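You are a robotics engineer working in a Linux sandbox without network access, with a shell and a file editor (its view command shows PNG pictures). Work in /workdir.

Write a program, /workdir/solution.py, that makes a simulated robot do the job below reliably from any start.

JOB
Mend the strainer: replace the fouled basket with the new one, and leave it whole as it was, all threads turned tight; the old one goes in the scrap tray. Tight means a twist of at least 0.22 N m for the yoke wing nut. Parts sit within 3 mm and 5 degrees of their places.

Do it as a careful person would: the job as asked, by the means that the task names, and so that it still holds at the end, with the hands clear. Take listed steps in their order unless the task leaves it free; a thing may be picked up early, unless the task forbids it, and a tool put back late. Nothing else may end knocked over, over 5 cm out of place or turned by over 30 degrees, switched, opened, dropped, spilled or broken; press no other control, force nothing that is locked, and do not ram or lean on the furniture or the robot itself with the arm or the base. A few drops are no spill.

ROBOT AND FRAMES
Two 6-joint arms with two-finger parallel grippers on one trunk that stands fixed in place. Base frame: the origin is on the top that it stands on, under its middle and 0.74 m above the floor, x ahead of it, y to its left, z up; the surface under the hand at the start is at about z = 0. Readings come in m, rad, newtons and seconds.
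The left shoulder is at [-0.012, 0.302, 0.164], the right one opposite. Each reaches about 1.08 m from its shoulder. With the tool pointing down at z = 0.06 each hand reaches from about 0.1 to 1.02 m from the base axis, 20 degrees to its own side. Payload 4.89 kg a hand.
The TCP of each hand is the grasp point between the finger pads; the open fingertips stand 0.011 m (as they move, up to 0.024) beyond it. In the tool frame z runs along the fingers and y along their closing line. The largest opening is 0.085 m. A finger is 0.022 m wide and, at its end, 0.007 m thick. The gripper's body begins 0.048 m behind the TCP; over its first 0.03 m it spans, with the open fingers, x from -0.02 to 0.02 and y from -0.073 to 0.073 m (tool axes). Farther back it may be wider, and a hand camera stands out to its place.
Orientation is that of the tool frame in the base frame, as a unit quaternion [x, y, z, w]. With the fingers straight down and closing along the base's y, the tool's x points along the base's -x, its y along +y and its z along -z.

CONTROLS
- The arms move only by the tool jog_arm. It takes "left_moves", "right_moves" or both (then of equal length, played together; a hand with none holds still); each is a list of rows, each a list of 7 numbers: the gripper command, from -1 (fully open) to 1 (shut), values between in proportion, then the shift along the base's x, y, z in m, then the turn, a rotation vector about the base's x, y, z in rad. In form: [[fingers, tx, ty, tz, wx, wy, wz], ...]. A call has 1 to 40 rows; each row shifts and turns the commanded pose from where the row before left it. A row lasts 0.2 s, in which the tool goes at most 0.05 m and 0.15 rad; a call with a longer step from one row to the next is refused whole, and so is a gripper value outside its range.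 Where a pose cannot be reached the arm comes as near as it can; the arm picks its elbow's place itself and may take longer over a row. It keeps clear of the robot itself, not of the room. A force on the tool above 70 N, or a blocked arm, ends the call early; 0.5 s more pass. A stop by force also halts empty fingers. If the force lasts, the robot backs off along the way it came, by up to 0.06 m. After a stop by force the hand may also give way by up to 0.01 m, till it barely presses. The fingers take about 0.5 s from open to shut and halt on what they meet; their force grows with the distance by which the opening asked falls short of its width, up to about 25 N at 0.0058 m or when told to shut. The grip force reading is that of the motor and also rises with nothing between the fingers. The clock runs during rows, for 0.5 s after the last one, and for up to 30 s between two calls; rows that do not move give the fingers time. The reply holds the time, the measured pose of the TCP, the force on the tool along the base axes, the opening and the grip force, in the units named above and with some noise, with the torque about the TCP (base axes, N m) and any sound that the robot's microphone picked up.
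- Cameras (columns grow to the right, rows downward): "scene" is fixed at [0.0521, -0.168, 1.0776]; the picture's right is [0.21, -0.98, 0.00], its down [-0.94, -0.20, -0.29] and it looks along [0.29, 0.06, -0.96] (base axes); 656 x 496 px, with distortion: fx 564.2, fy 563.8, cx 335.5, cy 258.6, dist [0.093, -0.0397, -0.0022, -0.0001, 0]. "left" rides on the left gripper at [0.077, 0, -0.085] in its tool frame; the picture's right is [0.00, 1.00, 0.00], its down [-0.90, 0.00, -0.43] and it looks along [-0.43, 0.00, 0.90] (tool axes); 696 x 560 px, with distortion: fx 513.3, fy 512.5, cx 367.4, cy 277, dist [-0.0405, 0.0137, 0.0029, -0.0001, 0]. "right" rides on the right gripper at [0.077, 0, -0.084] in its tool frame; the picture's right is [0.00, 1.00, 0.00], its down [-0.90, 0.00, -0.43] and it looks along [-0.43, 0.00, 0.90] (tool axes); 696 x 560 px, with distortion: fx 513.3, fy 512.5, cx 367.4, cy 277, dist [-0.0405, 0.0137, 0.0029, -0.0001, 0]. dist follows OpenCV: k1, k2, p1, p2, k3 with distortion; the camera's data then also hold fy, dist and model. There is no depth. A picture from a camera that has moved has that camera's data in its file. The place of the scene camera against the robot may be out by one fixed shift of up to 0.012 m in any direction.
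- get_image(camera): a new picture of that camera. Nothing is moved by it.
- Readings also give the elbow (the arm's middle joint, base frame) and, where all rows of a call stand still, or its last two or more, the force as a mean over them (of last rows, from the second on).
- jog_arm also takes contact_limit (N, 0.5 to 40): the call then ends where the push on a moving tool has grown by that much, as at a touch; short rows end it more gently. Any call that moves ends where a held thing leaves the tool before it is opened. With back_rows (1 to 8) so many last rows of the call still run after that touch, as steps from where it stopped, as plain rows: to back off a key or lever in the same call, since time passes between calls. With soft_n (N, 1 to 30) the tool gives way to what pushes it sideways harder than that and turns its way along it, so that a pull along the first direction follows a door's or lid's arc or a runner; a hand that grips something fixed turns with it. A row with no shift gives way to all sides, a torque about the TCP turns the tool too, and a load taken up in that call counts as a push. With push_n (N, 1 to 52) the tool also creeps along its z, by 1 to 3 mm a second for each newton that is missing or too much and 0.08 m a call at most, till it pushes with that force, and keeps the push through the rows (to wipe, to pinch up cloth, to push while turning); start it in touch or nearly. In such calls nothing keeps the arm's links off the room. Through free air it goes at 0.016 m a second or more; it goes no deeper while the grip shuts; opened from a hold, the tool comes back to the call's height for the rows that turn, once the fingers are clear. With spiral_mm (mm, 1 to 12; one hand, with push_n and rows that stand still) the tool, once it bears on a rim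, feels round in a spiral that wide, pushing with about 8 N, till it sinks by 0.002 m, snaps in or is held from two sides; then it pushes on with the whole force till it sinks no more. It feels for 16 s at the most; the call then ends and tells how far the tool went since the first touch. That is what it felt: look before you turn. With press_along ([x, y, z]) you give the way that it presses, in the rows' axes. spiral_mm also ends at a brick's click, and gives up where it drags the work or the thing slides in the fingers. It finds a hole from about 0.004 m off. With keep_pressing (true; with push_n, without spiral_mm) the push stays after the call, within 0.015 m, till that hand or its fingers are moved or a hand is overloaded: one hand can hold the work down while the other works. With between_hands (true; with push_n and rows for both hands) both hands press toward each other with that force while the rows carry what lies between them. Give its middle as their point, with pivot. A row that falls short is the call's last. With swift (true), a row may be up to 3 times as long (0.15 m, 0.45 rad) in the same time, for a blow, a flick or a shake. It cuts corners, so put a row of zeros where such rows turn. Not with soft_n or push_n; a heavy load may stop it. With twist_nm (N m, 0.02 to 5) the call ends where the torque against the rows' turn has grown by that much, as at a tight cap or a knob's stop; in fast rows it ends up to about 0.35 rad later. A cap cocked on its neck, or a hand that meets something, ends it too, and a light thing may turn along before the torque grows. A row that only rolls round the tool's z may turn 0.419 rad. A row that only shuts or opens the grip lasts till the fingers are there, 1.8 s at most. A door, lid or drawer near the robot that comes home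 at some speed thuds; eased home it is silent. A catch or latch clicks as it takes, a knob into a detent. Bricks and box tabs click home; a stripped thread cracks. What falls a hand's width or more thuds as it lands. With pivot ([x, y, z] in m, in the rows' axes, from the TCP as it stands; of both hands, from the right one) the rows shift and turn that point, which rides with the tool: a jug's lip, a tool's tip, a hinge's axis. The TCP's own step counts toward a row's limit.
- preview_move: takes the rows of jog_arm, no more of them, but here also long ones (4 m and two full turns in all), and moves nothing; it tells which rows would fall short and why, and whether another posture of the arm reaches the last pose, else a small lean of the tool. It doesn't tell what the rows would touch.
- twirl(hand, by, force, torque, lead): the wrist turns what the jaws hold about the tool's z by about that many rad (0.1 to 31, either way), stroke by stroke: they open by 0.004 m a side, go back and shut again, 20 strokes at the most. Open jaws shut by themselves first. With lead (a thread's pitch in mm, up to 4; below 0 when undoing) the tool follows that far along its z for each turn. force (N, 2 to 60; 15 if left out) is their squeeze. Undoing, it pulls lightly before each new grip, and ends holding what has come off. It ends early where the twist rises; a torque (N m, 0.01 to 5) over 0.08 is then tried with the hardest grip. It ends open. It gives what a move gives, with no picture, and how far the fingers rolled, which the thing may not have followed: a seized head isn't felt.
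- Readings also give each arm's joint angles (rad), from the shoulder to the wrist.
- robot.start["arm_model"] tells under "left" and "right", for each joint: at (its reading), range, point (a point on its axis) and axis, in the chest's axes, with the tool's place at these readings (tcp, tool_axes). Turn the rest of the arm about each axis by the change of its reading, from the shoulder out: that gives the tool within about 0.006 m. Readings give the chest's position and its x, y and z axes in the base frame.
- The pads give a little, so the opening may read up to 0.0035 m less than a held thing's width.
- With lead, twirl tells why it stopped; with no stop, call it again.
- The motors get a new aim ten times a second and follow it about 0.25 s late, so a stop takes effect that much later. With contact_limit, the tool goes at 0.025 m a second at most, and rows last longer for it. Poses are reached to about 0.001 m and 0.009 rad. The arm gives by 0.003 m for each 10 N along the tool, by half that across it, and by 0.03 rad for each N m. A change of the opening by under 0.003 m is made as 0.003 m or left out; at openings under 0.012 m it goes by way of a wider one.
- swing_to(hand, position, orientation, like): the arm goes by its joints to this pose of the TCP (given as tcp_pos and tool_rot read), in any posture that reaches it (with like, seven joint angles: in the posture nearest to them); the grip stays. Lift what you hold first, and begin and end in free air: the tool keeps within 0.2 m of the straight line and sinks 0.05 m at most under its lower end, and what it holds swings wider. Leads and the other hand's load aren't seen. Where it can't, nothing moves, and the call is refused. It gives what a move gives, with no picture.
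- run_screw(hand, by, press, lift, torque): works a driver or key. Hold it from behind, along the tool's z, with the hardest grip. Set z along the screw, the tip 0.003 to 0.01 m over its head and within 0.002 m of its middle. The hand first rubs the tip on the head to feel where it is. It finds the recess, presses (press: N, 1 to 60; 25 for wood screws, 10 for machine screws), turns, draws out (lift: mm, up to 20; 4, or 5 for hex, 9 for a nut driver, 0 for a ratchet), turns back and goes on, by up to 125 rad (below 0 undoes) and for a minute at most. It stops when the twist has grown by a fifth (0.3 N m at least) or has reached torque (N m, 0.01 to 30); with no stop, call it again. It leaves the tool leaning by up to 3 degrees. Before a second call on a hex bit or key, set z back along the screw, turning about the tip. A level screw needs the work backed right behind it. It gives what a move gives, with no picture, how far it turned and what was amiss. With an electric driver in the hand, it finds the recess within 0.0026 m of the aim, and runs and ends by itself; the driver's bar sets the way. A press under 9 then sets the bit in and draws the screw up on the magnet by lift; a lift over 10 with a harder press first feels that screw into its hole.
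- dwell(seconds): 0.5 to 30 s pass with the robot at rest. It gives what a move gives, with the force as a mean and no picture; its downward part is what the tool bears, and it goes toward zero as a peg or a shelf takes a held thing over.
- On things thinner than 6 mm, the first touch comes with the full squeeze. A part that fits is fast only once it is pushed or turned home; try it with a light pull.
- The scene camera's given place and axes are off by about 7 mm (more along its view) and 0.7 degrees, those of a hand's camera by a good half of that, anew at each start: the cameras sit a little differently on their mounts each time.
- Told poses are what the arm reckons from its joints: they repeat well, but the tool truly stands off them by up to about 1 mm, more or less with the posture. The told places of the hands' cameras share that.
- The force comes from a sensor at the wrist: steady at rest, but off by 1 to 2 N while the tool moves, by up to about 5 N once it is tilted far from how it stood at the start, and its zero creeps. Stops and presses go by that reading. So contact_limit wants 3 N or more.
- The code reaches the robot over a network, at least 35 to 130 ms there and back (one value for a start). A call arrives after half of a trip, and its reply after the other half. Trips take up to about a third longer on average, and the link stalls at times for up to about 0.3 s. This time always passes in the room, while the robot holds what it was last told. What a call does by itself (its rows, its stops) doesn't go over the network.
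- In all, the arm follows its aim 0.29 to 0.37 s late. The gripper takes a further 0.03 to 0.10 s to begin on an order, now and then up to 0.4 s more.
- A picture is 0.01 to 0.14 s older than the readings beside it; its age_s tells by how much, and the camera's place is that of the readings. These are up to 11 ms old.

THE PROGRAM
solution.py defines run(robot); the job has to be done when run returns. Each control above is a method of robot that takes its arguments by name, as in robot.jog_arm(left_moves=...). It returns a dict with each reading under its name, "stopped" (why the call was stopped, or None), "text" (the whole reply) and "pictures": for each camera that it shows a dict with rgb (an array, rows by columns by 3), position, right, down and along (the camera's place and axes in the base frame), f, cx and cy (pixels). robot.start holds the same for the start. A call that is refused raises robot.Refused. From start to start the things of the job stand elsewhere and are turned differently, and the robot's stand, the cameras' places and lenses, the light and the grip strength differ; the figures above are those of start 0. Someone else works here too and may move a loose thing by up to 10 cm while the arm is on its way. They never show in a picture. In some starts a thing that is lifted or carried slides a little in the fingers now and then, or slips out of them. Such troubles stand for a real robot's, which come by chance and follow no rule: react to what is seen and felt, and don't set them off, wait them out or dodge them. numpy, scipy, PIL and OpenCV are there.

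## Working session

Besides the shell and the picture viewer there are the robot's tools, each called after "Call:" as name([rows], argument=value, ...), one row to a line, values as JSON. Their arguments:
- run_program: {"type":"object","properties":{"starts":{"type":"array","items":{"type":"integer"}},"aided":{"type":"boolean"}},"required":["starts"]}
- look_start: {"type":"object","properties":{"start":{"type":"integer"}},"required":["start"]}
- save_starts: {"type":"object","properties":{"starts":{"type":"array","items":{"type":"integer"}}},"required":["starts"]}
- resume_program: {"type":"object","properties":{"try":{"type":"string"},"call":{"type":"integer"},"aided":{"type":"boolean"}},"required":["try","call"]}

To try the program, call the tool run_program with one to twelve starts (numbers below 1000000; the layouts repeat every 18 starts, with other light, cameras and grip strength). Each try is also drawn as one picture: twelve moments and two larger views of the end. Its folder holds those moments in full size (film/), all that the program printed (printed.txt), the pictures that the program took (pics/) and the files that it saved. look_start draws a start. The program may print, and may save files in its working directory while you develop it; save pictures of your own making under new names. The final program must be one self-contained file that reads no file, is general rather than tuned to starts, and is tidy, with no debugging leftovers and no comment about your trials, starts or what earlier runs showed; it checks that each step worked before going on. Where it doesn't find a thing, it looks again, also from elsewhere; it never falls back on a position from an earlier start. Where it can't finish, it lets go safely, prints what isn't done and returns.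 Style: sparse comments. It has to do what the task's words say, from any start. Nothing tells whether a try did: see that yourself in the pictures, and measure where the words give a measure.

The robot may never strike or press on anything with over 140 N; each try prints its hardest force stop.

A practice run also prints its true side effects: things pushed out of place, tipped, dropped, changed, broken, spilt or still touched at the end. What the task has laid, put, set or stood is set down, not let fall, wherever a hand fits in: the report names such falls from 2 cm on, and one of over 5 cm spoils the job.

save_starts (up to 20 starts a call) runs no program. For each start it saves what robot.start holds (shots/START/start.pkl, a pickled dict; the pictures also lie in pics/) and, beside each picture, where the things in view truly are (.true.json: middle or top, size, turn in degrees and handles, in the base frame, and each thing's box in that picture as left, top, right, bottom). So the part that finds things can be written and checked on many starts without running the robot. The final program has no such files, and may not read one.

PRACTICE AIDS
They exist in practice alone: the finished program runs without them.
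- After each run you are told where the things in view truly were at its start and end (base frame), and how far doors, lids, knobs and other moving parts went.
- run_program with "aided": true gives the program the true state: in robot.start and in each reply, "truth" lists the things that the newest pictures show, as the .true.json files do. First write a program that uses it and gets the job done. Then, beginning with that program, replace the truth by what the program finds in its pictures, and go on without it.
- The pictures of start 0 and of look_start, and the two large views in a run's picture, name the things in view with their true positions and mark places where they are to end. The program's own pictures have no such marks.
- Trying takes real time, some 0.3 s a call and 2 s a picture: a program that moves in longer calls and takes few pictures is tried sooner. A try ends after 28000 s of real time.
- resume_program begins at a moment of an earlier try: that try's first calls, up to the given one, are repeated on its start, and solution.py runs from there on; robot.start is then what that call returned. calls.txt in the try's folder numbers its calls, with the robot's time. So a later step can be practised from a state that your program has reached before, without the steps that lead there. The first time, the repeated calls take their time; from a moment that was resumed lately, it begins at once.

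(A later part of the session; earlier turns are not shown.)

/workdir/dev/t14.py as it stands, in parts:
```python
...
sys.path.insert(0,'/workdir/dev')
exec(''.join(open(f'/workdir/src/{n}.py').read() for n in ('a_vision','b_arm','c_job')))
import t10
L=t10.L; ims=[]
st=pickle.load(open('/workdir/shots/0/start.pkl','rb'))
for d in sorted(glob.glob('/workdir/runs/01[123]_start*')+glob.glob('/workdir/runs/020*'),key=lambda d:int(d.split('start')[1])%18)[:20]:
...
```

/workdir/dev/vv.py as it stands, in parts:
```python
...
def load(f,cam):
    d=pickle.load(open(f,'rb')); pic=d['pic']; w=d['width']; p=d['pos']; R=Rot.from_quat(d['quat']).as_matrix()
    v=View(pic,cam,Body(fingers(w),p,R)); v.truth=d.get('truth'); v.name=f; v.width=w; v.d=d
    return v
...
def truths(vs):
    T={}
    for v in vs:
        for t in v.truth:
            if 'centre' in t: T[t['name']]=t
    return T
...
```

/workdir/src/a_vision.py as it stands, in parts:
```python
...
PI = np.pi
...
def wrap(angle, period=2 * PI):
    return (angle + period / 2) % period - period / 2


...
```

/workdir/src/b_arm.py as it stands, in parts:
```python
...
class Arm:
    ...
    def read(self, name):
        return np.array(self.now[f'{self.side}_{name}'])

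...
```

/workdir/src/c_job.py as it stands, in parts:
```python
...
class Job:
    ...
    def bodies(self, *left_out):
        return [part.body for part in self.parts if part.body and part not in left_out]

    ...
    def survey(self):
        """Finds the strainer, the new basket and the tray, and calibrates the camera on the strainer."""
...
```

View /workdir/pics/a.png

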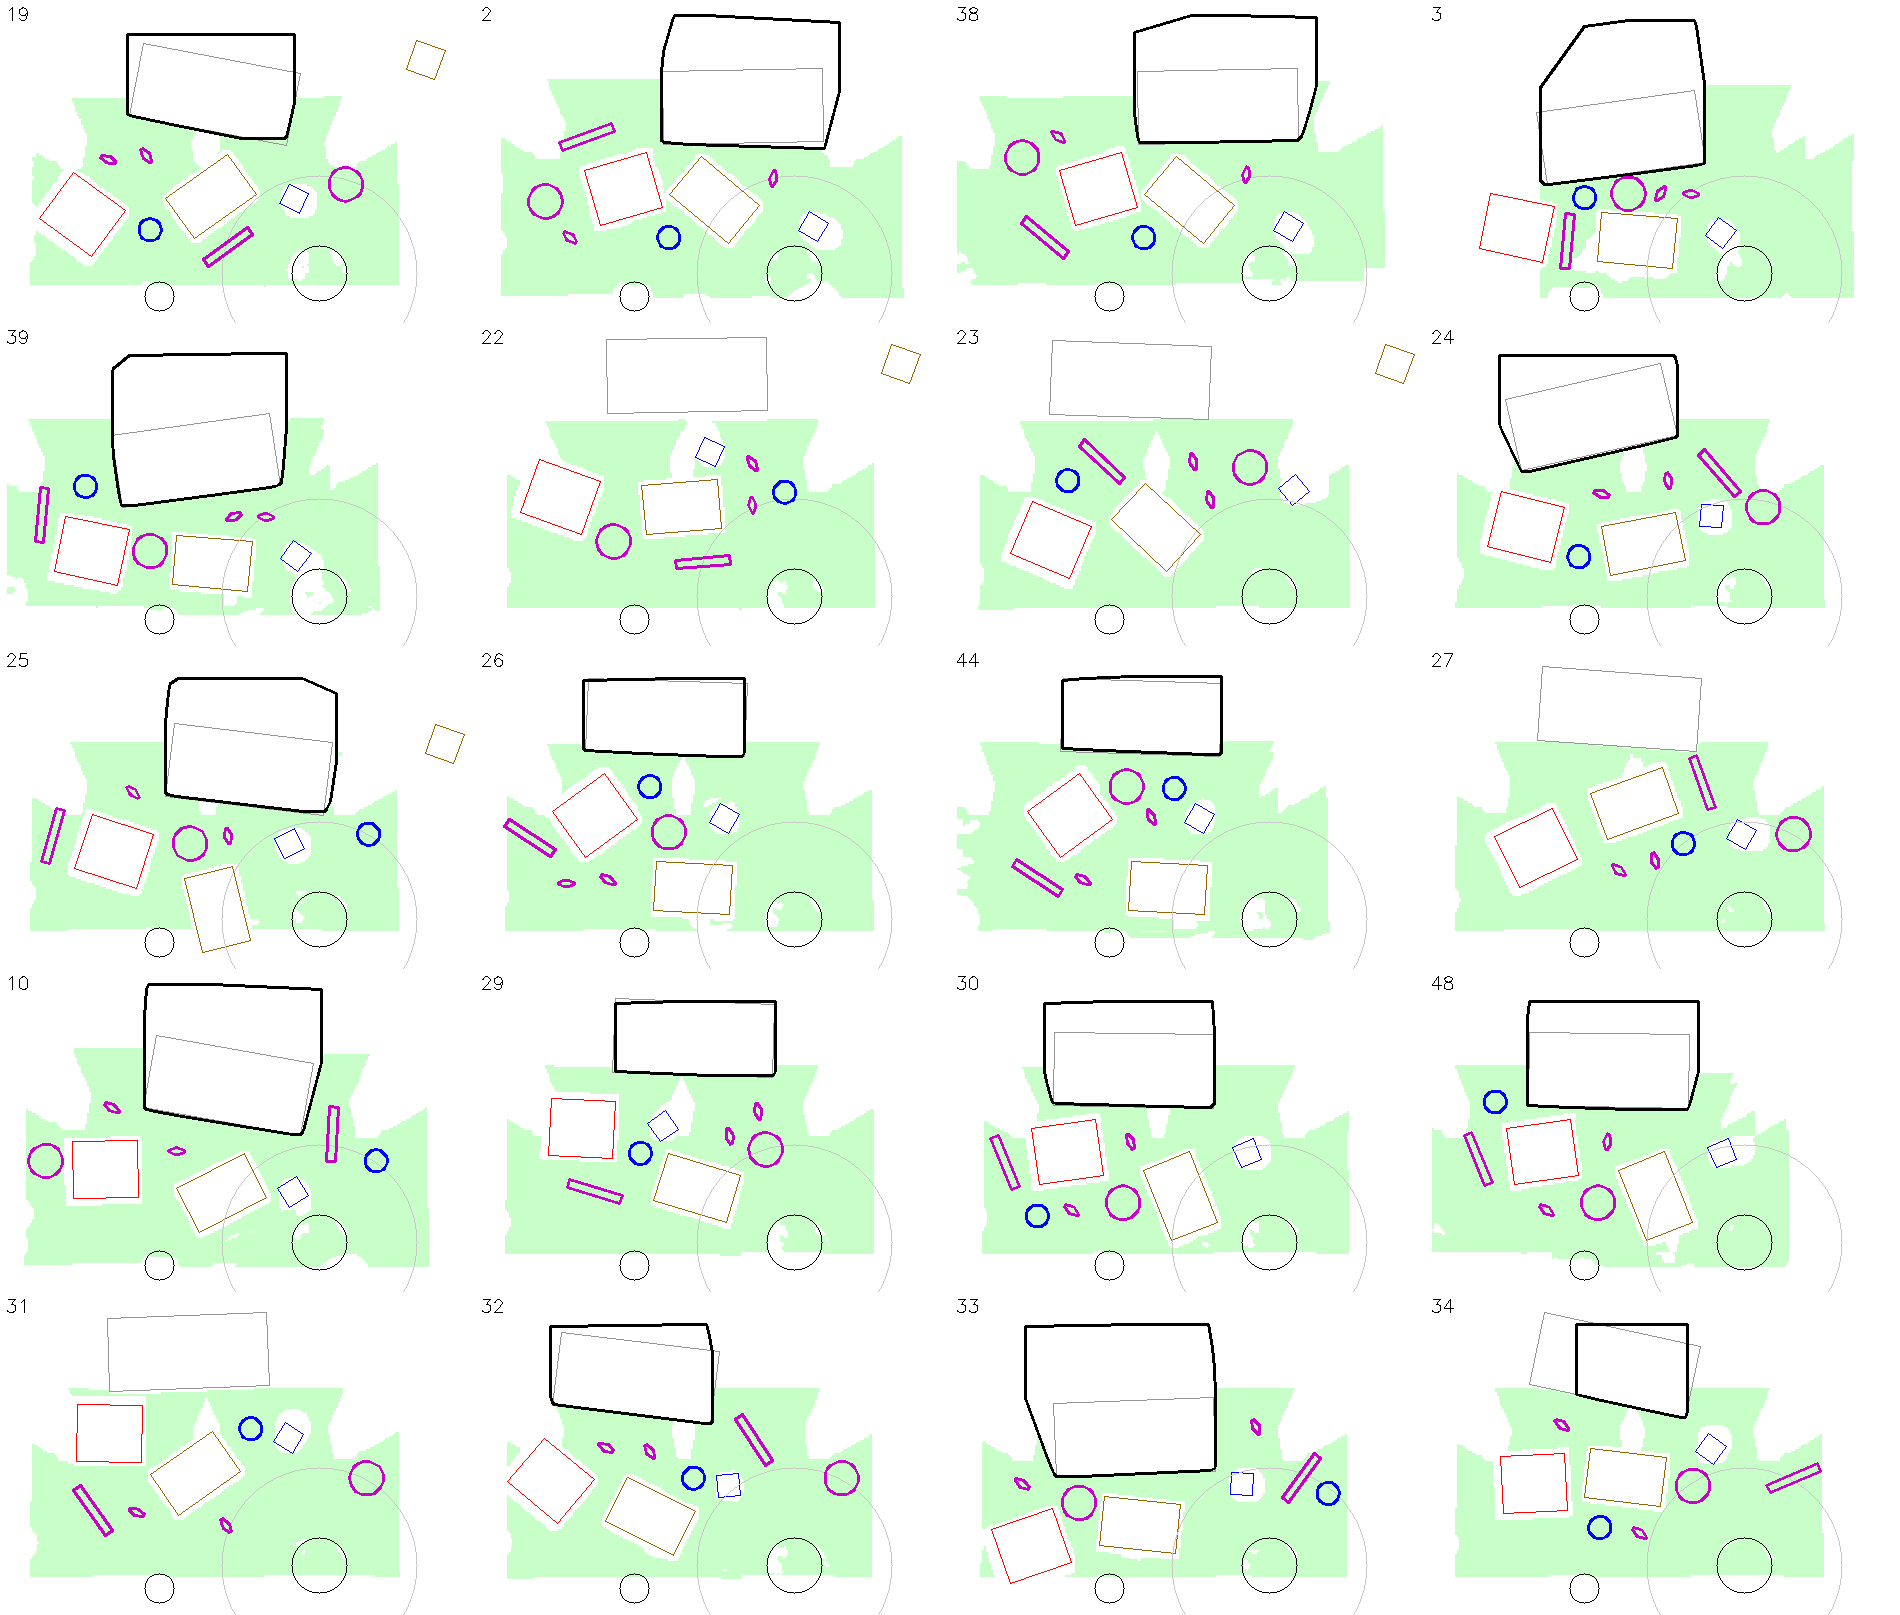

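Call:
run_program(starts=[56,57,61,64,66,71,62,65,54,59,60,69], aided=true)

```text
start 56: the program ran to its end; ended at 422 s after 203 calls; force stops 0; side effects: none; picture: runs/021_start56/film.png
truly, at the start (base frame, m): strainer pot middle [0.254, -0.211, 0.094], turned -130.0 degrees; new basket middle [0.183, -0.471, 0.061], turned -31.0 degrees; strainer lid middle [0.254, -0.211, 0.139], turned -130.0 degrees; clamp yoke middle [0.254, -0.211, 0.165], turned -130.0 degrees; yoke wing nut middle [0.291, -0.166, 0.183], turned -130.0 degrees; yoke wing nut middle [0.217, -0.256, 0.183], turned -130.0 degrees; scrap tray top [0.283, 0.029, 0.004], turned -74.0 degrees; leaflet middle [0.5, -0.285, 0.133], turned -89.0 degrees; scrap tray middle [0.283, 0.029, 0.015], turned -74.0 degrees
truly, at the end (base frame, m): strainer pot middle [0.254, -0.211, 0.094], turned -130.0 degrees; new basket middle [0.183, -0.471, 0.061], turned -31.0 degrees; strainer lid middle [0.254, -0.211, 0.139], turned -130.0 degrees; clamp yoke middle [0.182, -0.073, 0.006], turned -58.0 degrees; yoke wing nut middle [0.412, 0.111, 0.012], turned 44.0 degrees; yoke wing nut middle [0.316, -0.366, 0.012], turned -7.0 degrees; scrap tray top [0.283, 0.029, 0.004], turned -74.0 degrees; leaflet middle [0.5, -0.285, 0.133], turned -89.0 degrees; scrap tray middle [0.283, 0.029, 0.015], turned -74.0 degrees
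remove: dropped
remove: dropped
remove: dropped
remove: dropped
scrap: the fingers met something beside the fouled basket
scrap: the fingers met something beside the fouled basket
scrap: the fingers met something beside the fouled basket
scrap: the fingers met something beside the fouled basket
scrap: the fingers met something beside the fouled basket
scrap: the fingers met something beside the fouled basket
Not done: put the fouled basket in the tray; put on the new basket; put on the lid; put on the yoke; put on the wing nut; put on the wing nut; tighten the wing nut; tighten the wing nut; check that the fouled basket is in the tray

start 57: the program ran to its end; ended at 425 s after 206 calls; force stops 0; side effects: none; picture: runs/021_start57/film.png
truly, at the start (base frame, m): strainer pot middle [0.148, -0.138, 0.094], turned -95.0 degrees; strainer lid middle [0.148, -0.138, 0.139], turned -95.0 degrees; clamp yoke middle [0.148, -0.138, 0.165], turned -95.0 degrees; yoke wing nut middle [0.154, -0.081, 0.183], turned -95.0 degrees; yoke wing nut middle [0.143, -0.196, 0.183], turned -95.0 degrees; scrap tray top [0.181, 0.179, 0.004], turned -102.0 degrees; leaflet middle [0.418, -0.096, 0.133], turned -82.0 degrees
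truly, at the end (base frame, m): strainer pot middle [0.148, -0.138, 0.094], turned -96.0 degrees; new basket middle [0.167, -0.358, 0.061], turned -127.0 degrees; strainer lid middle [0.173, -0.154, 0.155], turned -93.0 degrees; clamp yoke middle [0.141, 0.036, 0.006], turned -178.0 degrees; yoke wing nut middle [0.282, 0.017, 0.009], turned 95.0 degrees; fouled basket middle [0.15, -0.14, 0.085], turned -90.0 degrees; scrap tray top [0.181, 0.179, 0.004], turned -102.0 degrees; leaflet middle [0.418, -0.096, 0.133], turned -82.0 degrees
remove: dropped
remove: dropped
remove: dropped
remove: dropped
scrap: the fingers met something beside the fouled basket
scrap: the fingers met something beside the fouled basket
scrap: the fingers met something beside the fouled basket
scrap: the fingers met something beside the fouled basket
scrap: the fingers met something beside the fouled basket
scrap: the fingers met something beside the fouled basket
Not done: put the fouled basket in the tray; put on the new basket; put on the lid; put on the yoke; put on the wing nut; put on the wing nut; tighten the wing nut; tighten the wing nut; check that the fouled basket is in the tray

start 61: the program ran to its end; ended at 538 s after 231 calls; force stops 0; side effects: sea basket on the floor; sea fouled was dropped, not set down; sea basket was dropped, not set down; sea yoke was dropped, not set down; sea lid was dropped, not set down; picture: runs/021_start61/film.png
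truly, at the start (base frame, m): strainer pot middle [0.087, -0.153, 0.094], turned -166.0 degrees; new basket middle [0.26, -0.342, 0.061], turned 25.0 degrees; strainer lid middle [0.087, -0.152, 0.139], turned -166.0 degrees; clamp yoke middle [0.087, -0.154, 0.165], turned -166.0 degrees; yoke wing nut middle [0.144, -0.139, 0.183], turned -166.0 degrees; yoke wing nut middle [0.031, -0.167, 0.183], turned -166.0 degrees; scrap tray top [0.239, 0.119, 0.004], turned -108.0 degrees; leaflet middle [0.455, -0.235, 0.133], turned -97.0 degrees; acetone bottle middle [0.522, -0.75, 0.11], turned -110.0 degrees; scrap tray middle [0.239, 0.119, 0.015], turned -108.0 degrees
truly, at the end (base frame, m): strainer pot middle [0.087, -0.154, 0.094], turned -166.0 degrees; strainer lid middle [0.289, 0.022, 0.039], turned -171.0 degrees; clamp yoke middle [0.173, -0.317, 0.006], turned 38.0 degrees; yoke wing nut middle [0.193, -0.072, 0.009], turned 175.0 degrees; yoke wing nut middle [0.25, -0.237, 0.008], turned -111.0 degrees; fouled basket middle [0.088, -0.153, 0.085], turned -165.0 degrees; scrap tray top [0.238, 0.127, 0.004], turned -107.0 degrees; leaflet middle [0.455, -0.235, 0.133], turned -97.0 degrees; scrap tray middle [0.238, 0.127, 0.015], turned -107.0 degrees
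remove: dropped
remove: dropped
remove: dropped
remove: dropped
scrap: dropped
install: dropped
Not done: put on the lid; put on the yoke; put on the wing nut; put on the wing nut; tighten the wing nut; tighten the wing nut; check that the fouled basket is in the tray

start 64: the program ran to its end; ended at 510 s after 206 calls; force stops 0; side effects: none; picture: runs/021_start64/film.png
truly, at the start (base frame, m): strainer pot middle [0.191, -0.164, 0.094], turned -63.0 degrees; new basket middle [0.193, -0.351, 0.061], turned 121.0 degrees; strainer lid middle [0.191, -0.164, 0.139], turned -63.0 degrees; clamp yoke middle [0.191, -0.164, 0.165], turned -63.0 degrees; yoke wing nut middle [0.165, -0.112, 0.183], turned -63.0 degrees; yoke wing nut middle [0.218, -0.215, 0.183], turned -63.0 degrees; scrap tray top [0.252, 0.143, 0.004], turned -89.0 degrees; leaflet middle [0.474, -0.181, 0.133], turned -100.0 degrees
truly, at the end (base frame, m): strainer pot middle [0.191, -0.164, 0.094], turned -63.0 degrees; new basket middle [0.193, -0.351, 0.061], turned 121.0 degrees; strainer lid middle [0.222, -0.214, 0.168], turned -81.0 degrees; clamp yoke middle [0.21, -0.073, 0.068], turned -147.0 degrees; yoke wing nut middle [0.416, 0.052, 0.012], turned 64.0 degrees; yoke wing nut middle [0.264, -0.133, 0.012], turned 107.0 degrees; fouled basket middle [0.191, -0.164, 0.085], turned -63.0 degrees; scrap tray top [0.252, 0.144, 0.004], turned -88.0 degrees; leaflet middle [0.474, -0.181, 0.133], turned -100.0 degrees
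remove: dropped
remove: dropped
remove: dropped
remove: dropped
scrap: the pot is not in sight
scrap: the pot is not in sight
scrap: the pot is not in sight
scrap: the pot is not in sight
scrap: the pot is not in sight
scrap: the pot is not in sight
Not done: put the fouled basket in the tray; put on the new basket; put on the lid; put on the yoke; put on the wing nut; put on the wing nut; tighten the wing nut; tighten the wing nut; check that the fouled basket is in the tray

start 66: the program ran to its end; ended at 89 s after 49 calls; force stops 0; side effects: none; picture: runs/021_start66/film.png
truly, at the start (base frame, m): strainer pot middle [0.182, -0.187, 0.094], turned -158.0 degrees; new basket middle [0.295, -0.362, 0.061], turned 22.0 degrees; strainer lid middle [0.182, -0.186, 0.139], turned -158.0 degrees; clamp yoke middle [0.181, -0.188, 0.165], turned -158.0 degrees; yoke wing nut middle [0.235, -0.165, 0.183], turned -158.0 degrees; yoke wing nut middle [0.128, -0.209, 0.183], turned -158.0 degrees; scrap tray top [0.299, 0.111, 0.004], turned -82.0 degrees; leaflet middle [0.514, -0.064, 0.133], turned -91.0 degrees; scrap tray middle [0.299, 0.111, 0.015], turned -82.0 degrees
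truly, at the end (base frame, m): strainer pot middle [0.182, -0.187, 0.094], turned -158.0 degrees; new basket middle [0.295, -0.362, 0.061], turned 22.0 degrees; strainer lid middle [0.182, -0.186, 0.139], turned -158.0 degrees; clamp yoke middle [0.181, -0.188, 0.165], turned -158.0 degrees; yoke wing nut middle [0.235, -0.165, 0.183], turned -158.0 degrees; yoke wing nut middle [0.128, -0.209, 0.183], turned -158.0 degrees; scrap tray top [0.299, 0.111, 0.004], turned -82.0 degrees; leaflet middle [0.514, -0.064, 0.133], turned -91.0 degrees; scrap tray middle [0.299, 0.111, 0.015], turned -82.0 degrees
remove: the pot is not in sight
remove: the pot is not in sight
remove: the pot is not in sight
remove: the pot is not in sight
remove: the pot is not in sight
remove: the pot is not in sight
Not done: take off the wing nut; take off the wing nut; take off the yoke; take off the lid; put the fouled basket in the tray; put on the new basket; put on the lid; put on the yoke; put on the wing nut; put on the wing nut; tighten the wing nut; tighten the wing nut; check that the fouled basket is in the tray

start 71: the program ran to its end; ended at 407 s after 202 calls; force stops 0; side effects: none; picture: runs/021_start71/film.png
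truly, at the start (base frame, m): strainer pot middle [0.31, -0.12, 0.094], turned -50.0 degrees; new basket middle [0.2, -0.307, 0.061], turned -161.0 degrees; strainer lid middle [0.31, -0.12, 0.139], turned -50.0 degrees; clamp yoke middle [0.31, -0.12, 0.165], turned -50.0 degrees; yoke wing nut middle [0.273, -0.075, 0.183], turned -50.0 degrees; yoke wing nut middle [0.347, -0.164, 0.183], turned -50.0 degrees; scrap tray top [0.368, 0.166, 0.004], turned -73.0 degrees; leaflet middle [0.607, -0.201, 0.133], turned -81.0 degrees; scrap tray middle [0.368, 0.166, 0.015], turned -73.0 degrees
truly, at the end (base frame, m): strainer pot middle [0.309, -0.12, 0.094], turned -50.0 degrees; new basket middle [0.2, -0.307, 0.061], turned -161.0 degrees; strainer lid middle [0.308, -0.12, 0.139], turned -50.0 degrees; clamp yoke middle [0.188, 0.035, 0.006], turned 33.0 degrees; yoke wing nut middle [0.245, -0.101, 0.027], turned -100.0 degrees; yoke wing nut middle [0.247, -0.182, 0.009], turned 83.0 degrees; scrap tray top [0.368, 0.166, 0.004], turned -73.0 degrees; leaflet middle [0.607, -0.201, 0.133], turned -81.0 degrees; scrap tray middle [0.368, 0.166, 0.015], turned -73.0 degrees
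remove: dropped
remove: dropped
remove: dropped
remove: dropped
scrap: the fingers met something beside the fouled basket
scrap: the fingers met something beside the fouled basket
scrap: the fingers met something beside the fouled basket
scrap: the fingers met something beside the fouled basket
scrap: the fingers met something beside the fouled basket
scrap: the fingers met something beside the fouled basket
Not done: put the fouled basket in the tray; put on the new basket; put on the lid; put on the yoke; put on the wing nut; put on the wing nut; tighten the wing nut; tighten the wing nut; check that the fouled basket is in the tray

start 62: the program ran to its end; ended at 443 s after 208 calls; force stops 0; side effects: sea fouled was dropped, not set down; sea basket was dropped, not set down; sea lid was dropped, not set down; sea yoke was dropped, not set down; picture: runs/021_start62/film.png
truly, at the start (base frame, m): strainer pot middle [0.144, -0.154, 0.094], turned -93.0 degrees; new basket middle [0.325, -0.236, 0.061], turned -120.0 degrees; strainer lid middle [0.145, -0.153, 0.139], turned -93.0 degrees; clamp yoke middle [0.143, -0.155, 0.165], turned -93.0 degrees; yoke wing nut middle [0.147, -0.096, 0.183], turned -93.0 degrees; yoke wing nut middle [0.141, -0.212, 0.183], turned -94.0 degrees; scrap tray top [0.334, 0.104, 0.004], turned -54.0 degrees; leaflet middle [0.592, -0.084, 0.133], turned -92.0 degrees
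truly, at the end (base frame, m): strainer pot middle [0.144, -0.154, 0.094], turned -93.0 degrees; new basket middle [0.283, -0.161, 0.029], turned -83.0 degrees; strainer lid middle [0.128, 0.032, 0.024], turned -104.0 degrees; clamp yoke middle [0.274, -0.029, 0.006], turned -20.0 degrees; yoke wing nut middle [0.329, -0.106, 0.012], turned 24.0 degrees; yoke wing nut middle [0.134, -0.014, 0.009], turned 105.0 degrees; fouled basket middle [0.126, -0.17, 0.167], turned -89.0 degrees; scrap tray top [0.334, 0.104, 0.004], turned -54.0 degrees; leaflet middle [0.592, -0.084, 0.133], turned -92.0 degrees; scrap tray middle [0.334, 0.104, 0.015], turned -54.0 degrees
remove: dropped
remove: dropped
remove: dropped
remove: dropped
scrap: dropped
install: dropped
Not done: put on the lid; put on the yoke; put on the wing nut; put on the wing nut; tighten the wing nut; tighten the wing nut; check that the fouled basket is in the tray

start 65: the program ran to its end; ended at 445 s after 204 calls; force stops 0; side effects: sea fouled was dropped, not set down; picture: runs/021_start65/film.png
truly, at the start (base frame, m): strainer pot middle [0.204, -0.165, 0.094], turned -107.0 degrees; new basket middle [0.366, -0.075, 0.061], turned 125.0 degrees; strainer lid middle [0.204, -0.165, 0.139], turned -107.0 degrees; clamp yoke middle [0.204, -0.165, 0.165], turned -107.0 degrees; yoke wing nut middle [0.221, -0.11, 0.183], turned -107.0 degrees; yoke wing nut middle [0.187, -0.221, 0.183], turned -107.0 degrees; scrap tray top [0.36, 0.139, 0.004], turned -93.0 degrees; leaflet middle [0.598, -0.156, 0.133], turned -92.0 degrees; scrap tray middle [0.36, 0.139, 0.015], turned -93.0 degrees
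truly, at the end (base frame, m): strainer pot middle [0.204, -0.165, 0.094], turned -107.0 degrees; new basket middle [0.262, -0.041, 0.032], turned -102.0 degrees; strainer lid middle [-0.002, -0.097, 0.02], turned -29.0 degrees; clamp yoke middle [0.269, -0.251, 0.006], turned -100.0 degrees; yoke wing nut middle [0.296, -0.133, 0.011], turned 72.0 degrees; yoke wing nut middle [0.31, -0.253, 0.012], turned 16.0 degrees; fouled basket middle [0.324, 0.031, 0.032], turned 1.0 degrees; scrap tray top [0.361, 0.144, 0.004], turned -94.0 degrees; scrap tray middle [0.361, 0.144, 0.015], turned -94.0 degrees; leaflet middle [0.598, -0.156, 0.133], turned -92.0 degrees
remove: dropped
remove: dropped
remove: dropped
remove: dropped
scrap: dropped
install: dropped
Not done: put on the lid; put on the yoke; put on the wing nut; put on the wing nut; tighten the wing nut; tighten the wing nut; check that the fouled basket is in the tray

start 54: the program ran to its end; ended at 474 s after 204 calls; force stops 0; side effects: sea fouled was dropped, not set down; picture: runs/021_start54/film.png
truly, at the start (base frame, m): strainer pot middle [0.425, -0.201, 0.094], turned -85.0 degrees; new basket middle [0.276, -0.208, 0.061], turned -121.0 degrees; strainer lid middle [0.425, -0.201, 0.139], turned -85.0 degrees; clamp yoke middle [0.425, -0.201, 0.165], turned -85.0 degrees; yoke wing nut middle [0.42, -0.144, 0.183], turned -85.0 degrees; yoke wing nut middle [0.43, -0.259, 0.183], turned -85.0 degrees; scrap tray top [0.217, 0.17, 0.004], turned -116.0 degrees; leaflet middle [0.648, -0.175, 0.133], turned -89.0 degrees
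truly, at the end (base frame, m): strainer pot middle [0.425, -0.201, 0.094], turned -85.0 degrees; new basket middle [0.235, -0.25, 0.029], turned -56.0 degrees; strainer lid middle [0.42, -0.139, 0.168], turned -75.0 degrees; clamp yoke middle [0.269, -0.054, 0.006], turned -131.0 degrees; yoke wing nut middle [0.42, -0.375, 0.012], turned 7.0 degrees; yoke wing nut middle [0.249, -0.009, 0.008], turned 55.0 degrees; fouled basket middle [0.304, -0.069, 0.037], turned -93.0 degrees; scrap tray top [0.217, 0.17, 0.004], turned -116.0 degrees
remove: dropped
remove: dropped
remove: dropped
remove: dropped
scrap: dropped
install: dropped
Not done: put on the lid; put on the yoke; put on the wing nut; put on the wing nut; tighten the wing nut; tighten the wing nut; check that the fouled basket is in the tray

start 59: the program ran to its end; ended at 422 s after 200 calls; force stops 0; side effects: none; picture: runs/021_start59/film.png
truly, at the start (base frame, m): strainer pot middle [0.243, -0.122, 0.094], turned -133.0 degrees; new basket middle [0.341, -0.486, 0.061], turned -50.0 degrees; strainer lid middle [0.243, -0.122, 0.139], turned -133.0 degrees; clamp yoke middle [0.243, -0.122, 0.165], turned -133.0 degrees; yoke wing nut middle [0.283, -0.08, 0.183], turned -133.0 degrees; yoke wing nut middle [0.203, -0.165, 0.183], turned -133.0 degrees; scrap tray top [0.209, 0.154, 0.004], turned -113.0 degrees; leaflet middle [0.629, -0.055, 0.133], turned -92.0 degrees
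truly, at the end (base frame, m): strainer pot middle [0.243, -0.122, 0.094], turned -133.0 degrees; strainer lid middle [0.243, -0.122, 0.139], turned -133.0 degrees; clamp yoke middle [0.359, 0.038, 0.011], turned -123.0 degrees; yoke wing nut middle [0.356, -0.2, 0.012], turned -102.0 degrees; yoke wing nut middle [0.279, -0.276, 0.012], turned 12.0 degrees; scrap tray top [0.209, 0.154, 0.004], turned -113.0 degrees; scrap tray middle [0.209, 0.154, 0.015], turned -113.0 degrees
remove: dropped
remove: dropped
remove: dropped
remove: dropped
scrap: the fingers met something beside the fouled basket
scrap: the fingers met something beside the fouled basket
scrap: the fingers met something beside the fouled basket
scrap: the fingers met something beside the fouled basket
scrap: the fingers met something beside the fouled basket
scrap: the fingers met something beside the fouled basket
Not done: put the fouled basket in the tray; put on the new basket; put on the lid; put on the yoke; put on the wing nut; put on the wing nut; tighten the wing nut; tighten the wing nut; check that the fouled basket is in the tray

start 60: the program ran to its end; ended at 422 s after 202 calls; force stops 0; side effects: none; picture: runs/021_start60/film.png
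truly, at the start (base frame, m): strainer pot middle [0.199, -0.154, 0.094], turned -79.0 degrees; new basket middle [0.272, -0.334, 0.061], turned 177.0 degrees; strainer lid middle [0.199, -0.154, 0.139], turned -79.0 degrees; clamp yoke middle [0.199, -0.154, 0.165], turned -79.0 degrees; yoke wing nut middle [0.189, -0.097, 0.183], turned -79.0 degrees; yoke wing nut middle [0.21, -0.211, 0.183], turned -79.0 degrees; scrap tray top [0.243, 0.154, 0.004], turned -104.0 degrees; leaflet middle [0.532, -0.018, 0.133], turned -77.0 degrees
truly, at the end (base frame, m): strainer pot middle [0.199, -0.154, 0.094], turned -79.0 degrees; new basket middle [0.265, -0.332, 0.061], turned 177.0 degrees; strainer lid middle [0.199, -0.154, 0.139], turned -79.0 degrees; clamp yoke middle [0.319, -0.27, 0.006], turned -97.0 degrees; yoke wing nut middle [0.361, -0.144, 0.012], turned 37.0 degrees; yoke wing nut middle [0.293, -0.186, 0.009], turned 65.0 degrees; scrap tray top [0.243, 0.154, 0.004], turned -104.0 degrees; leaflet middle [0.532, -0.018, 0.133], turned -77.0 degrees; scrap tray middle [0.243, 0.154, 0.015], turned -104.0 degrees
remove: dropped
remove: dropped
remove: dropped
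remove: dropped
scrap: the fingers met something beside the fouled basket
scrap: the fingers met something beside the fouled basket
scrap: the fingers met something beside the fouled basket
scrap: the fingers met something beside the fouled basket
scrap: the fingers met something beside the fouled basket
scrap: the fingers met something beside the fouled basket
Not done: put the fouled basket in the tray; put on the new basket; put on the lid; put on the yoke; put on the wing nut; put on the wing nut; tighten the wing nut; tighten the wing nut; check that the fouled basket is in the tray

start 69: the program ran to its end; ended at 477 s after 205 calls; force stops 0; side effects: sea fouled was dropped, not set down; picture: runs/021_start69/film.png
truly, at the start (base frame, m): strainer pot middle [0.167, -0.08, 0.094], turned -96.0 degrees; new basket middle [0.274, -0.349, 0.061], turned 177.0 degrees; strainer lid middle [0.167, -0.08, 0.139], turned -96.0 degrees; clamp yoke middle [0.167, -0.08, 0.165], turned -96.0 degrees; yoke wing nut middle [0.172, -0.022, 0.183], turned -96.0 degrees; yoke wing nut middle [0.161, -0.138, 0.183], turned -96.0 degrees; scrap tray top [0.111, 0.205, 0.004], turned -71.0 degrees; leaflet middle [0.398, -0.066, 0.133], turned -88.0 degrees
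truly, at the end (base frame, m): strainer pot middle [0.167, -0.08, 0.094], turned -96.0 degrees; new basket middle [0.233, 0.027, 0.052], turned 60.0 degrees; strainer lid middle [0.207, 0.077, 0.024], turned -94.0 degrees; clamp yoke middle [0.22, -0.273, 0.006], turned -112.0 degrees; yoke wing nut middle [0.212, 0.129, 0.012], turned 148.0 degrees; fouled basket middle [0.3, 0.008, 0.029], turned -174.0 degrees; scrap tray top [0.111, 0.206, 0.004], turned -70.0 degrees; leaflet middle [0.427, -0.066, 0.133], turned -84.0 degrees; scrap tray middle [0.111, 0.206, 0.015], turned -70.0 degrees
remove: dropped
remove: dropped
remove: dropped
remove: dropped
scrap: dropped
install: dropped
Not done: put on the lid; put on the yoke; put on the wing nut; put on the wing nut; tighten the wing nut; tighten the wing nut; check that the fouled basket is in the tray
```

```bash
cd /workdir; for d in runs/021_*; do echo ${d#runs/021_start}; grep -E "DROP|REST|LOST" $d/log.txt | sed -E 's/^\[[^]]*\] //; s/DROP ([a-z ]*) \[.* ([0-9.]+)\] from pot (0\.[0-9]{3}).*/\1 z\2 r\3/; s/REST [a-z ]*\[[^]]*\] pot/ ->/; s/ yaw.*//' | paste - - | tr -s ' \t' ' '; done; grep -h "left \[" runs/021_*/log.txt | cut -c1-200 | sort | uniq -c | sort -rn | head -4; grep -h -o -E "leant[^']*" runs/021_*/log.txt | sort | uniq -c; sed -n '26,36p' runs/021_start66/log.txt | cut -c1-200
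```

```text
54
wing nut z235.3 r0.169 -> [-171.8 22.4 12. ] tilt 0
wing nut z234.4 r0.025 -> [ 22.9 8.1 183. ] tilt 0
yoke z244.4 r0.190 -> [160.6 143.3 6. ] tilt 0
lid z251.5 r0.076 -> [ 62.7 -3.6 168. ] tilt 40
DROP fouled basket [ 387.8 -134.4 334. ] from pot 0.07715729581148166 -> [143.3 108.8 37. ] tilt 82
new basket z332.4 r0.123 -> [-30.7 193.9 29. ] tilt 90
56
wing nut z234.4 r0.335 -> [348.6 85.6 12. ] tilt 0
wing nut z118.4 r0.164 -> [ -78.9 -146.6 12. ] tilt 0
yoke z243.6 r0.120 -> [ 59. 144.4 6. ] tilt 180
lid z251.6 r0.000 -> [ 0.2 0.4 139. ] tilt 0
57
wing nut z233.8 r0.049 -> [ 165. -120.7 9. ] tilt 90
wing nut z234.2 r0.187 -> [-135.4 -137.4 12. ] tilt 0
yoke z245.2 r0.169 -> [172.5 21.7 6. ] tilt 0
lid z251.7 r0.027 -> [-15.3 -25.5 155. ] tilt 28
59
wing nut z235.2 r0.135 -> [ 19.6 -135.6 12. ] tilt 0
DROP wing nut [ 273.2 -268.9 235. ] from pot 0.14946007949099327 -> [ -87.6 -131.1 12. ] tilt 0
DROP yoke [357.8 22. 244. ] from pot 0.18507760658781658 -> [196.9 25. 11. ] tilt 90
lid z251.6 r0.111 -> [ 0.9 0.1 139. ] tilt 0
60
wing nut z234.8 r0.085 -> [151.5 127.4 8. ] tilt 122
wing nut z196.8 r0.160 -> [ 18.6 160.1 12. ] tilt 0
yoke z245.5 r0.200 -> [135.1 96.9 6. ] tilt 0
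lid z251.4 r0.000 -> [ 0.2 -0.9 139. ] tilt 0
61
wing nut z234.5 r0.093 -> [123.7 51.3 9. ] tilt 90
wing nut z234.9 r0.027 -> [ 131.8 -127. 8. ] tilt 122
yoke z244.6 r0.042 -> [ 35. -179.4 6. ] tilt 180
lid z251.3 r0.198 -> [244. 111.9 39. ] tilt 40
fouled basket z294.6 r0.002 -> [ 0.3 2.8 85. ] tilt 0
new basket z332.5 r0.022 -> [-278.3 59.4 -679. ] tilt 0
62
wing nut z195.7 r0.191 -> [ 58.4 -182.1 12. ] tilt 0
DROP wing nut [169.6 -48.7 235. ] from pot 0.10841707785719738 -> [123.6 -22.7 12. ] tilt 0
yoke z244.9 r0.080 LOST yoke
lid z251.7 r0.116 -> [184.7 26.7 24. ] tilt 9
fouled basket z332.7 r0.002 -> [-16.9 17.3 167. ] tilt 32
DROP new basket [ 191.6 -172.3 333. ] from pot 0.050749885447741394 -> [ 0.9 -139. 29. ] tilt 90
64
wing nut z234.8 r0.066 -> [ 5.3 78.6 12. ] tilt 0
wing nut z234.5 r0.145 -> [-85.6 118.5 12. ] tilt 0
yoke z243.4 r0.039 -> [-72.3 57.6 68. ] tilt 97
lid z250.6 r0.042 -> [ 59. 4.7 168. ] tilt 40
65
wing nut z233.9 r0.062 -> [ 58.1 -77.4 11. ] tilt 148
wing nut z235.1 r0.129 -> [ -53. -126.5 12. ] tilt 0
yoke z244.6 r0.095 -> [-63.2 -87.1 6. ] tilt 0
lid z250.7 r0.040 -> [ 6.3 216.7 20. ] tilt 180
fouled basket z334.3 r0.125 -> [218.2 -54.6 32. ] tilt 87
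new basket z332.3 r0.111 -> [135.7 -19.9 32. ] tilt 96
66
69
wing nut z234.7 r0.170 -> [185.5 -37.5 12. ] tilt 0
wing nut z235.2 r0.152 -> [158.1 -43.9 12. ] tilt 0
yoke z243.6 r0.212 -> [-187.1 -71.5 6. ] tilt 180
lid z251.6 r0.120 -> [152.3 -27.9 26. ] tilt 13
fouled basket z333.6 r0.082 -> [ 98.1 -112.5 29. ] tilt 90
DROP new basket [ 168.9 -113.5 333. ] from pot 0.033658821807944835 -> [112.8 -55.8 52. ] tilt 132
71
wing nut z234.4 r0.094 -> [ 7. -87.4 9. ] tilt 90
wing nut z234.5 r0.104 -> [-56.9 -37.9 27. ] tilt 0
yoke z195.2 r0.185 -> [-197.1 8. 6. ] tilt 0
lid z251.2 r0.000 -> [ -1.6 -0.3 139. ] tilt 0
      1    left [0.0508, 0.8396, 0.4504] [-1.918, -0.185, 0.0, 1.47, 1.285, 1.571, -1.92] [0.0931, 0.3491, 0.582] None ['head pan, tilt: [0.01, 1.136]']
      1    left [0.0504, 0.8402, 0.4497] [-1.918, -0.183, 0.0, 1.471, 1.286, 1.573, -1.916] [0.0929, 0.349, 0.5818] None []
      1    left [0.0503, 0.8398, 0.45] [-1.918, -0.185, 0.0, 1.471, 1.285, 1.571, -1.918] [0.0928, 0.3491, 0.5822] None []
      1    left [0.0503, 0.8398, 0.4503] [-1.918, -0.185, 0.0, 1.47, 1.285, 1.571, -1.92] [0.0931, 0.3489, 0.582] None []
      [ 301.7 -361.8    0. ] y21.2 t0.0 s0.56/958 | err [ 6.7  0.2 -0.7] a-1 tilt0
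[  40.1 c18]   clutter [(array([ 410., -300.,    0.]), array([685., 135., 280.]))]
[  40.1 c18] == step 2 remove wing nut
[  40.1 c18] >> unscrew wing nut
[  40.1 c18] >> seize wing nut
[  40.1 c19]   grasp (1, 0.006, 0.004, 0.018, 0.056) [ 240.1 -166.8  197.5] z [  0.   0. -10.] x [-9.5 -3.3  0. ] least 0.1
   20 t47.5 n24 g-0.3 d[56.5 37.5 -7.3] w[   0.     0.  -154.4]  -> p[ 240.7 -166.4  233. ] F[-0.1  0.   0.5] M-0.01 w56.1 j 0.51 0.30  
[  47.5 c21] look 9
[  47.5 c21] !! see_pot the pot is not in sight
[  47.5 c21] !! seize the pot is not in sight
[  47.5 c21] !! unscrew the pot is not in sight
```

```bash
cd /workdir && grep -A5 "  camera" runs/021_start66/log.txt | cut -c1-200; grep -h "  camera" runs/02[01]_*/log.txt | cut -c1-120; cat dev/t8.py dev/vv.py
```

```text
[  40.1 c18]   camera [  4.1  -1.7   7.   14.8 -26.2  50. ] [-0.8 -0.4  0. ] 
      [ 240.1 -166.8  171. ] y19.0 t0.0 s0.21/2513 | err [ 5.1 -1.8 -0.5] a-3 tilt0 
      [ 130.1 -204.9  171. ] y18.9 t0.0 s0.33/2492 | err [ 2.1  4.1 -0.5] a-3 tilt0 
      [ 185.1 -186.5  159. ] y18.8 t0.0 s0.53/4477 | err [ 4.1  1.5 -0.1] a-3 tilt0 
      [ 185.  -185.4  119. ] y19.1 t0.0 s0.31/4799 | err [ 3.   0.6 -0. ] a-3 tilt0 
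      [ 301.7 -361.8    0. ] y21.2 t0.0 s0.56/958 | err [ 6.7  0.2 -0.7] a-1 tilt0
[  40.4 c18]   camera [ 2.9 -1.5  1.1  3.2 -4.8  2.7] [ 0.1 -0.4  0. ] 
[  39.9 c18]   camera [ 0.1 -3.4  0.4 -4.  -3.5  1.4] [0.4 0.2 0. ] 
[  36.7 c18]   camera [ 2.4 -2.   3.3  4.6 -1.6 -4.8] [ 0.4 -0.5  0. ] 
[  38.1 c18]   camera [  3.6   5.2  -4.1   4.  -13.9   7.7] [0.5 0.4 0. ] 
[  51.4 c18]   camera [-5.   0.5 -1.3  2.5  0.8 -4.4] [-0.1 -0.5  0. ] 
[  42.3 c18]   camera [ 1.4 -0.5 -2.1  0.6 -4.7 10.5] [-0.4 -0.4  0. ] 
[  43.1 c18]   camera [  1.3  -1.2   5.7   9.6  10.8 -18.2] [-0.8  0.2  0. ] 
[  39.4 c18]   camera [-1.2  1.6  8.3 -2.3 12.2 -1.7] [ 0.7 -0.3  0. ] 
[  44.2 c18]   camera [ 2.8 -0.7 -5.  -1.4 -3.6 12.8] [0.6 0.4 0. ] 
[  74.1 c20]   camera [ -2.    2.6   1.5   4.5  30.5 -44. ] [ 0.3 -0.2  0. ] 
[  37.7 c18]   camera [-1.6  4.3 -9.9  6.6  0.3  6.5] [0.3 0.7 0. ] 
[  43.9 c18]   camera [-2.8 -0.   4.7 -4.6 -3.6 -2.5] [-0.8  0.   0. ] 
[  39.6 c18]   camera [-0.4  2.1  0.5 -0.3  4.1  0.3] [-0.4 -0.5  0. ] 
[  40.1 c18]   camera [  4.1  -1.7   7.   14.8 -26.2  50. ] [-0.8 -0.4  0. ] 
[  48.9 c18]   camera [ 4.2 -0.1 -0.8 -4.   5.  -1.8] [-0.3 -0.6  0. ] 
[  38.4 c18]   camera [ 1.9 -5.1  4.1  1.4  4.  -9.1] [0.1 0.8 0. ] 
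from vv import *
import re
run=sys.argv[1]; ims=[]
log=open(f'/workdir/runs/{run}/log.txt').read().split('\n')
SH={'wing nut':NUT,'yoke':YOKE,'lid':LID,'fouled basket':FOULED,'new basket':BASKET}
for n in sys.argv[2:]:
    v=loadr(f'/workdir/runs/{run}/v{int(n):03d}.pkl'); i=[k for k,l in enumerate(log) if l.endswith(f'look {n}')][0]; B=[]
    for l in log[i+1:i+4]:
        if 'look' in l: break
        m=re.search(r'(?:see (.*) (?:True|False)|(pot)) \[([^\]]*)\] y(\S+)',l)
        if m: B.append(Body(POT if m[2] else SH[m[1]],np.array(m[3].split(),float)/1000,turn(0,0,np.radians(float(m[4])))))
    ims.append(draw(v,B,1,text=n))
mont(ims,min(3,len(ims)) if len(ims)!=4 else 2)
import sys, pickle, json, glob, time
sys.path.insert(0,'/workdir/src')
from a_vision import *
from PIL import Image, ImageDraw
np.set_printoptions(precision=4,suppress=True,linewidth=200)
MP=np.r_[.003,.003,.006,[.006]*3]
def load(f,cam):
    d=pickle.load(open(f,'rb')); pic=d['pic']; w=d['width']; p=d['pos']; R=Rot.from_quat(d['quat']).as_matrix()
    v=View(pic,cam,Body(fingers(w),p,R)); v.truth=d.get('truth'); v.name=f; v.width=w; v.d=d
    return v
def draw(v,bodies,sc=1,crop=None,text=None):
    im=cv2.resize(v.rgb,None,fx=sc,fy=sc,interpolation=cv2.INTER_CUBIC); allp=[]
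    for b in bodies:
        e=v.edges(b,[v.hand,*bodies]); _,px,n,l=(x[v.inside(e[1])] for x in e)
        if len(px)<1: continue
        o,s=v.match(px,n,1.0); allp.append(px)
        for p,q in zip(px,s):
            x,y=np.round((p+0.5)*sc-0.5).astype(int); k=2 if sc>2 else 1
            im[y:y+k,x:x+k]=(0,255,0) if q>0.3 else (255,0,255)
    im=Image.fromarray(im)
    if crop is not None:
        if len(crop)==2:
            c=np.vstack(allp) if allp else v.size[None]/2; crop=(*((c.min(0)+c.max(0))/2),*crop)
        x,y,w,h=crop
        im=im.crop((int((x-w/2)*sc),int((y-h/2)*sc),int((x-w/2)*sc)+int(w*sc),int((y-h/2)*sc)+int(h*sc)))
    if text: ImageDraw.Draw(im).text((3,3),text,fill=(255,255,0))
    return im
def mont(ims,cols,out='/workdir/pics/a.png'):
    w=max(i.width for i in ims); h=max(i.height for i in ims)
    m=Image.new('RGB',(w*min(cols,len(ims)),h*((len(ims)+cols-1)//cols)))
    for k,i in enumerate(ims): m.paste(i,((k%cols)*w,(k//cols)*h))
    m.save(out)
def truths(vs):
    T={}
    for v in vs:
        for t in v.truth:
            if 'centre' in t: T[t['name']]=t
    return T
def loadr(f):
    cam=Camera(); v=load(f,cam); cam.error=v.d['error'].copy(); cam.table=v.d['table']; cam.bias=v.d.get('bias',np.zeros(3)); return v
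```

```bash
cd /workdir/dev && cat > t15.py <<'EOF'
from vv import *
import types
exec(''.join(open(f'/workdir/src/{n}.py').read() for n in ('b_arm','c_job')))
st=pickle.load(open('/workdir/shots/0/start.pkl','rb'))
np.set_printoptions(precision=1)
for d in sys.argv[1:]:
    log=open(d+'/log.txt').read(); n=int(log[:log.index('  camera')].rsplit('look ',1)[1].split()[0])
    j=Job(types.SimpleNamespace(start=st)); V=[load(f'{d}/v{i:03d}.pkl',j.camera) for i in range(1,n+1)]
    it=iter(V); j.overlook=lambda *a:next(it); j.go=lambda *a:None; j.look=lambda:next(it)
    cal=j.calibrate
    def c(s,*a):
        global it
        it=iter(V[-4:]); t=T['strainer pot']; print(d[-2:],n,'start',(s.middle-t['centre'])[:2]*1000,round(np.degrees(wrap(s.yaw-np.radians(t['yaw']),PI)),1),round(s.score,2),end=' | '); cal(s,*a)
    j.calibrate=c; T=truths(V)
    try: j.survey()
    except Trouble as e: print(e); continue
    t=T['strainer pot']; print(j.camera.error*1000,(j.pot.middle-t['centre'])[:2]*1000,round(np.degrees(wrap(j.pot.yaw-np.radians(t['yaw']),PI)),1),[round(float(b.score),2) for b in (j.pot,*j.bodies())])
EOF
python3 t15.py ../runs/021_start66 ../runs/021_start64 ../runs/021_start62
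```

```text
66 8 start [6.3 2. ] 0.2 0.54 | [  4.1  -1.7   7.   14.8 -26.2  50. ] [2.5 1.3] -2.9 [0.36, 0.21, 0.33, 0.53, 0.31, 0.56]
64 8 start [-3.   4.4] 0.0 0.56 | [-2.8 -0.   4.7 -4.6 -3.6 -2.5] [0.1 0.4] 0.0 [0.59, 0.59, 0.61, 0.65, 0.58, 0.58]
62 8 start [-2.8  0.9] 0.2 0.47 | [-1.6  4.3 -9.9  6.6  0.3  6.5] [ 0.4 -0. ] -0.1 [0.64, 0.62, 0.61, 0.67, 0.53, 0.49]
```

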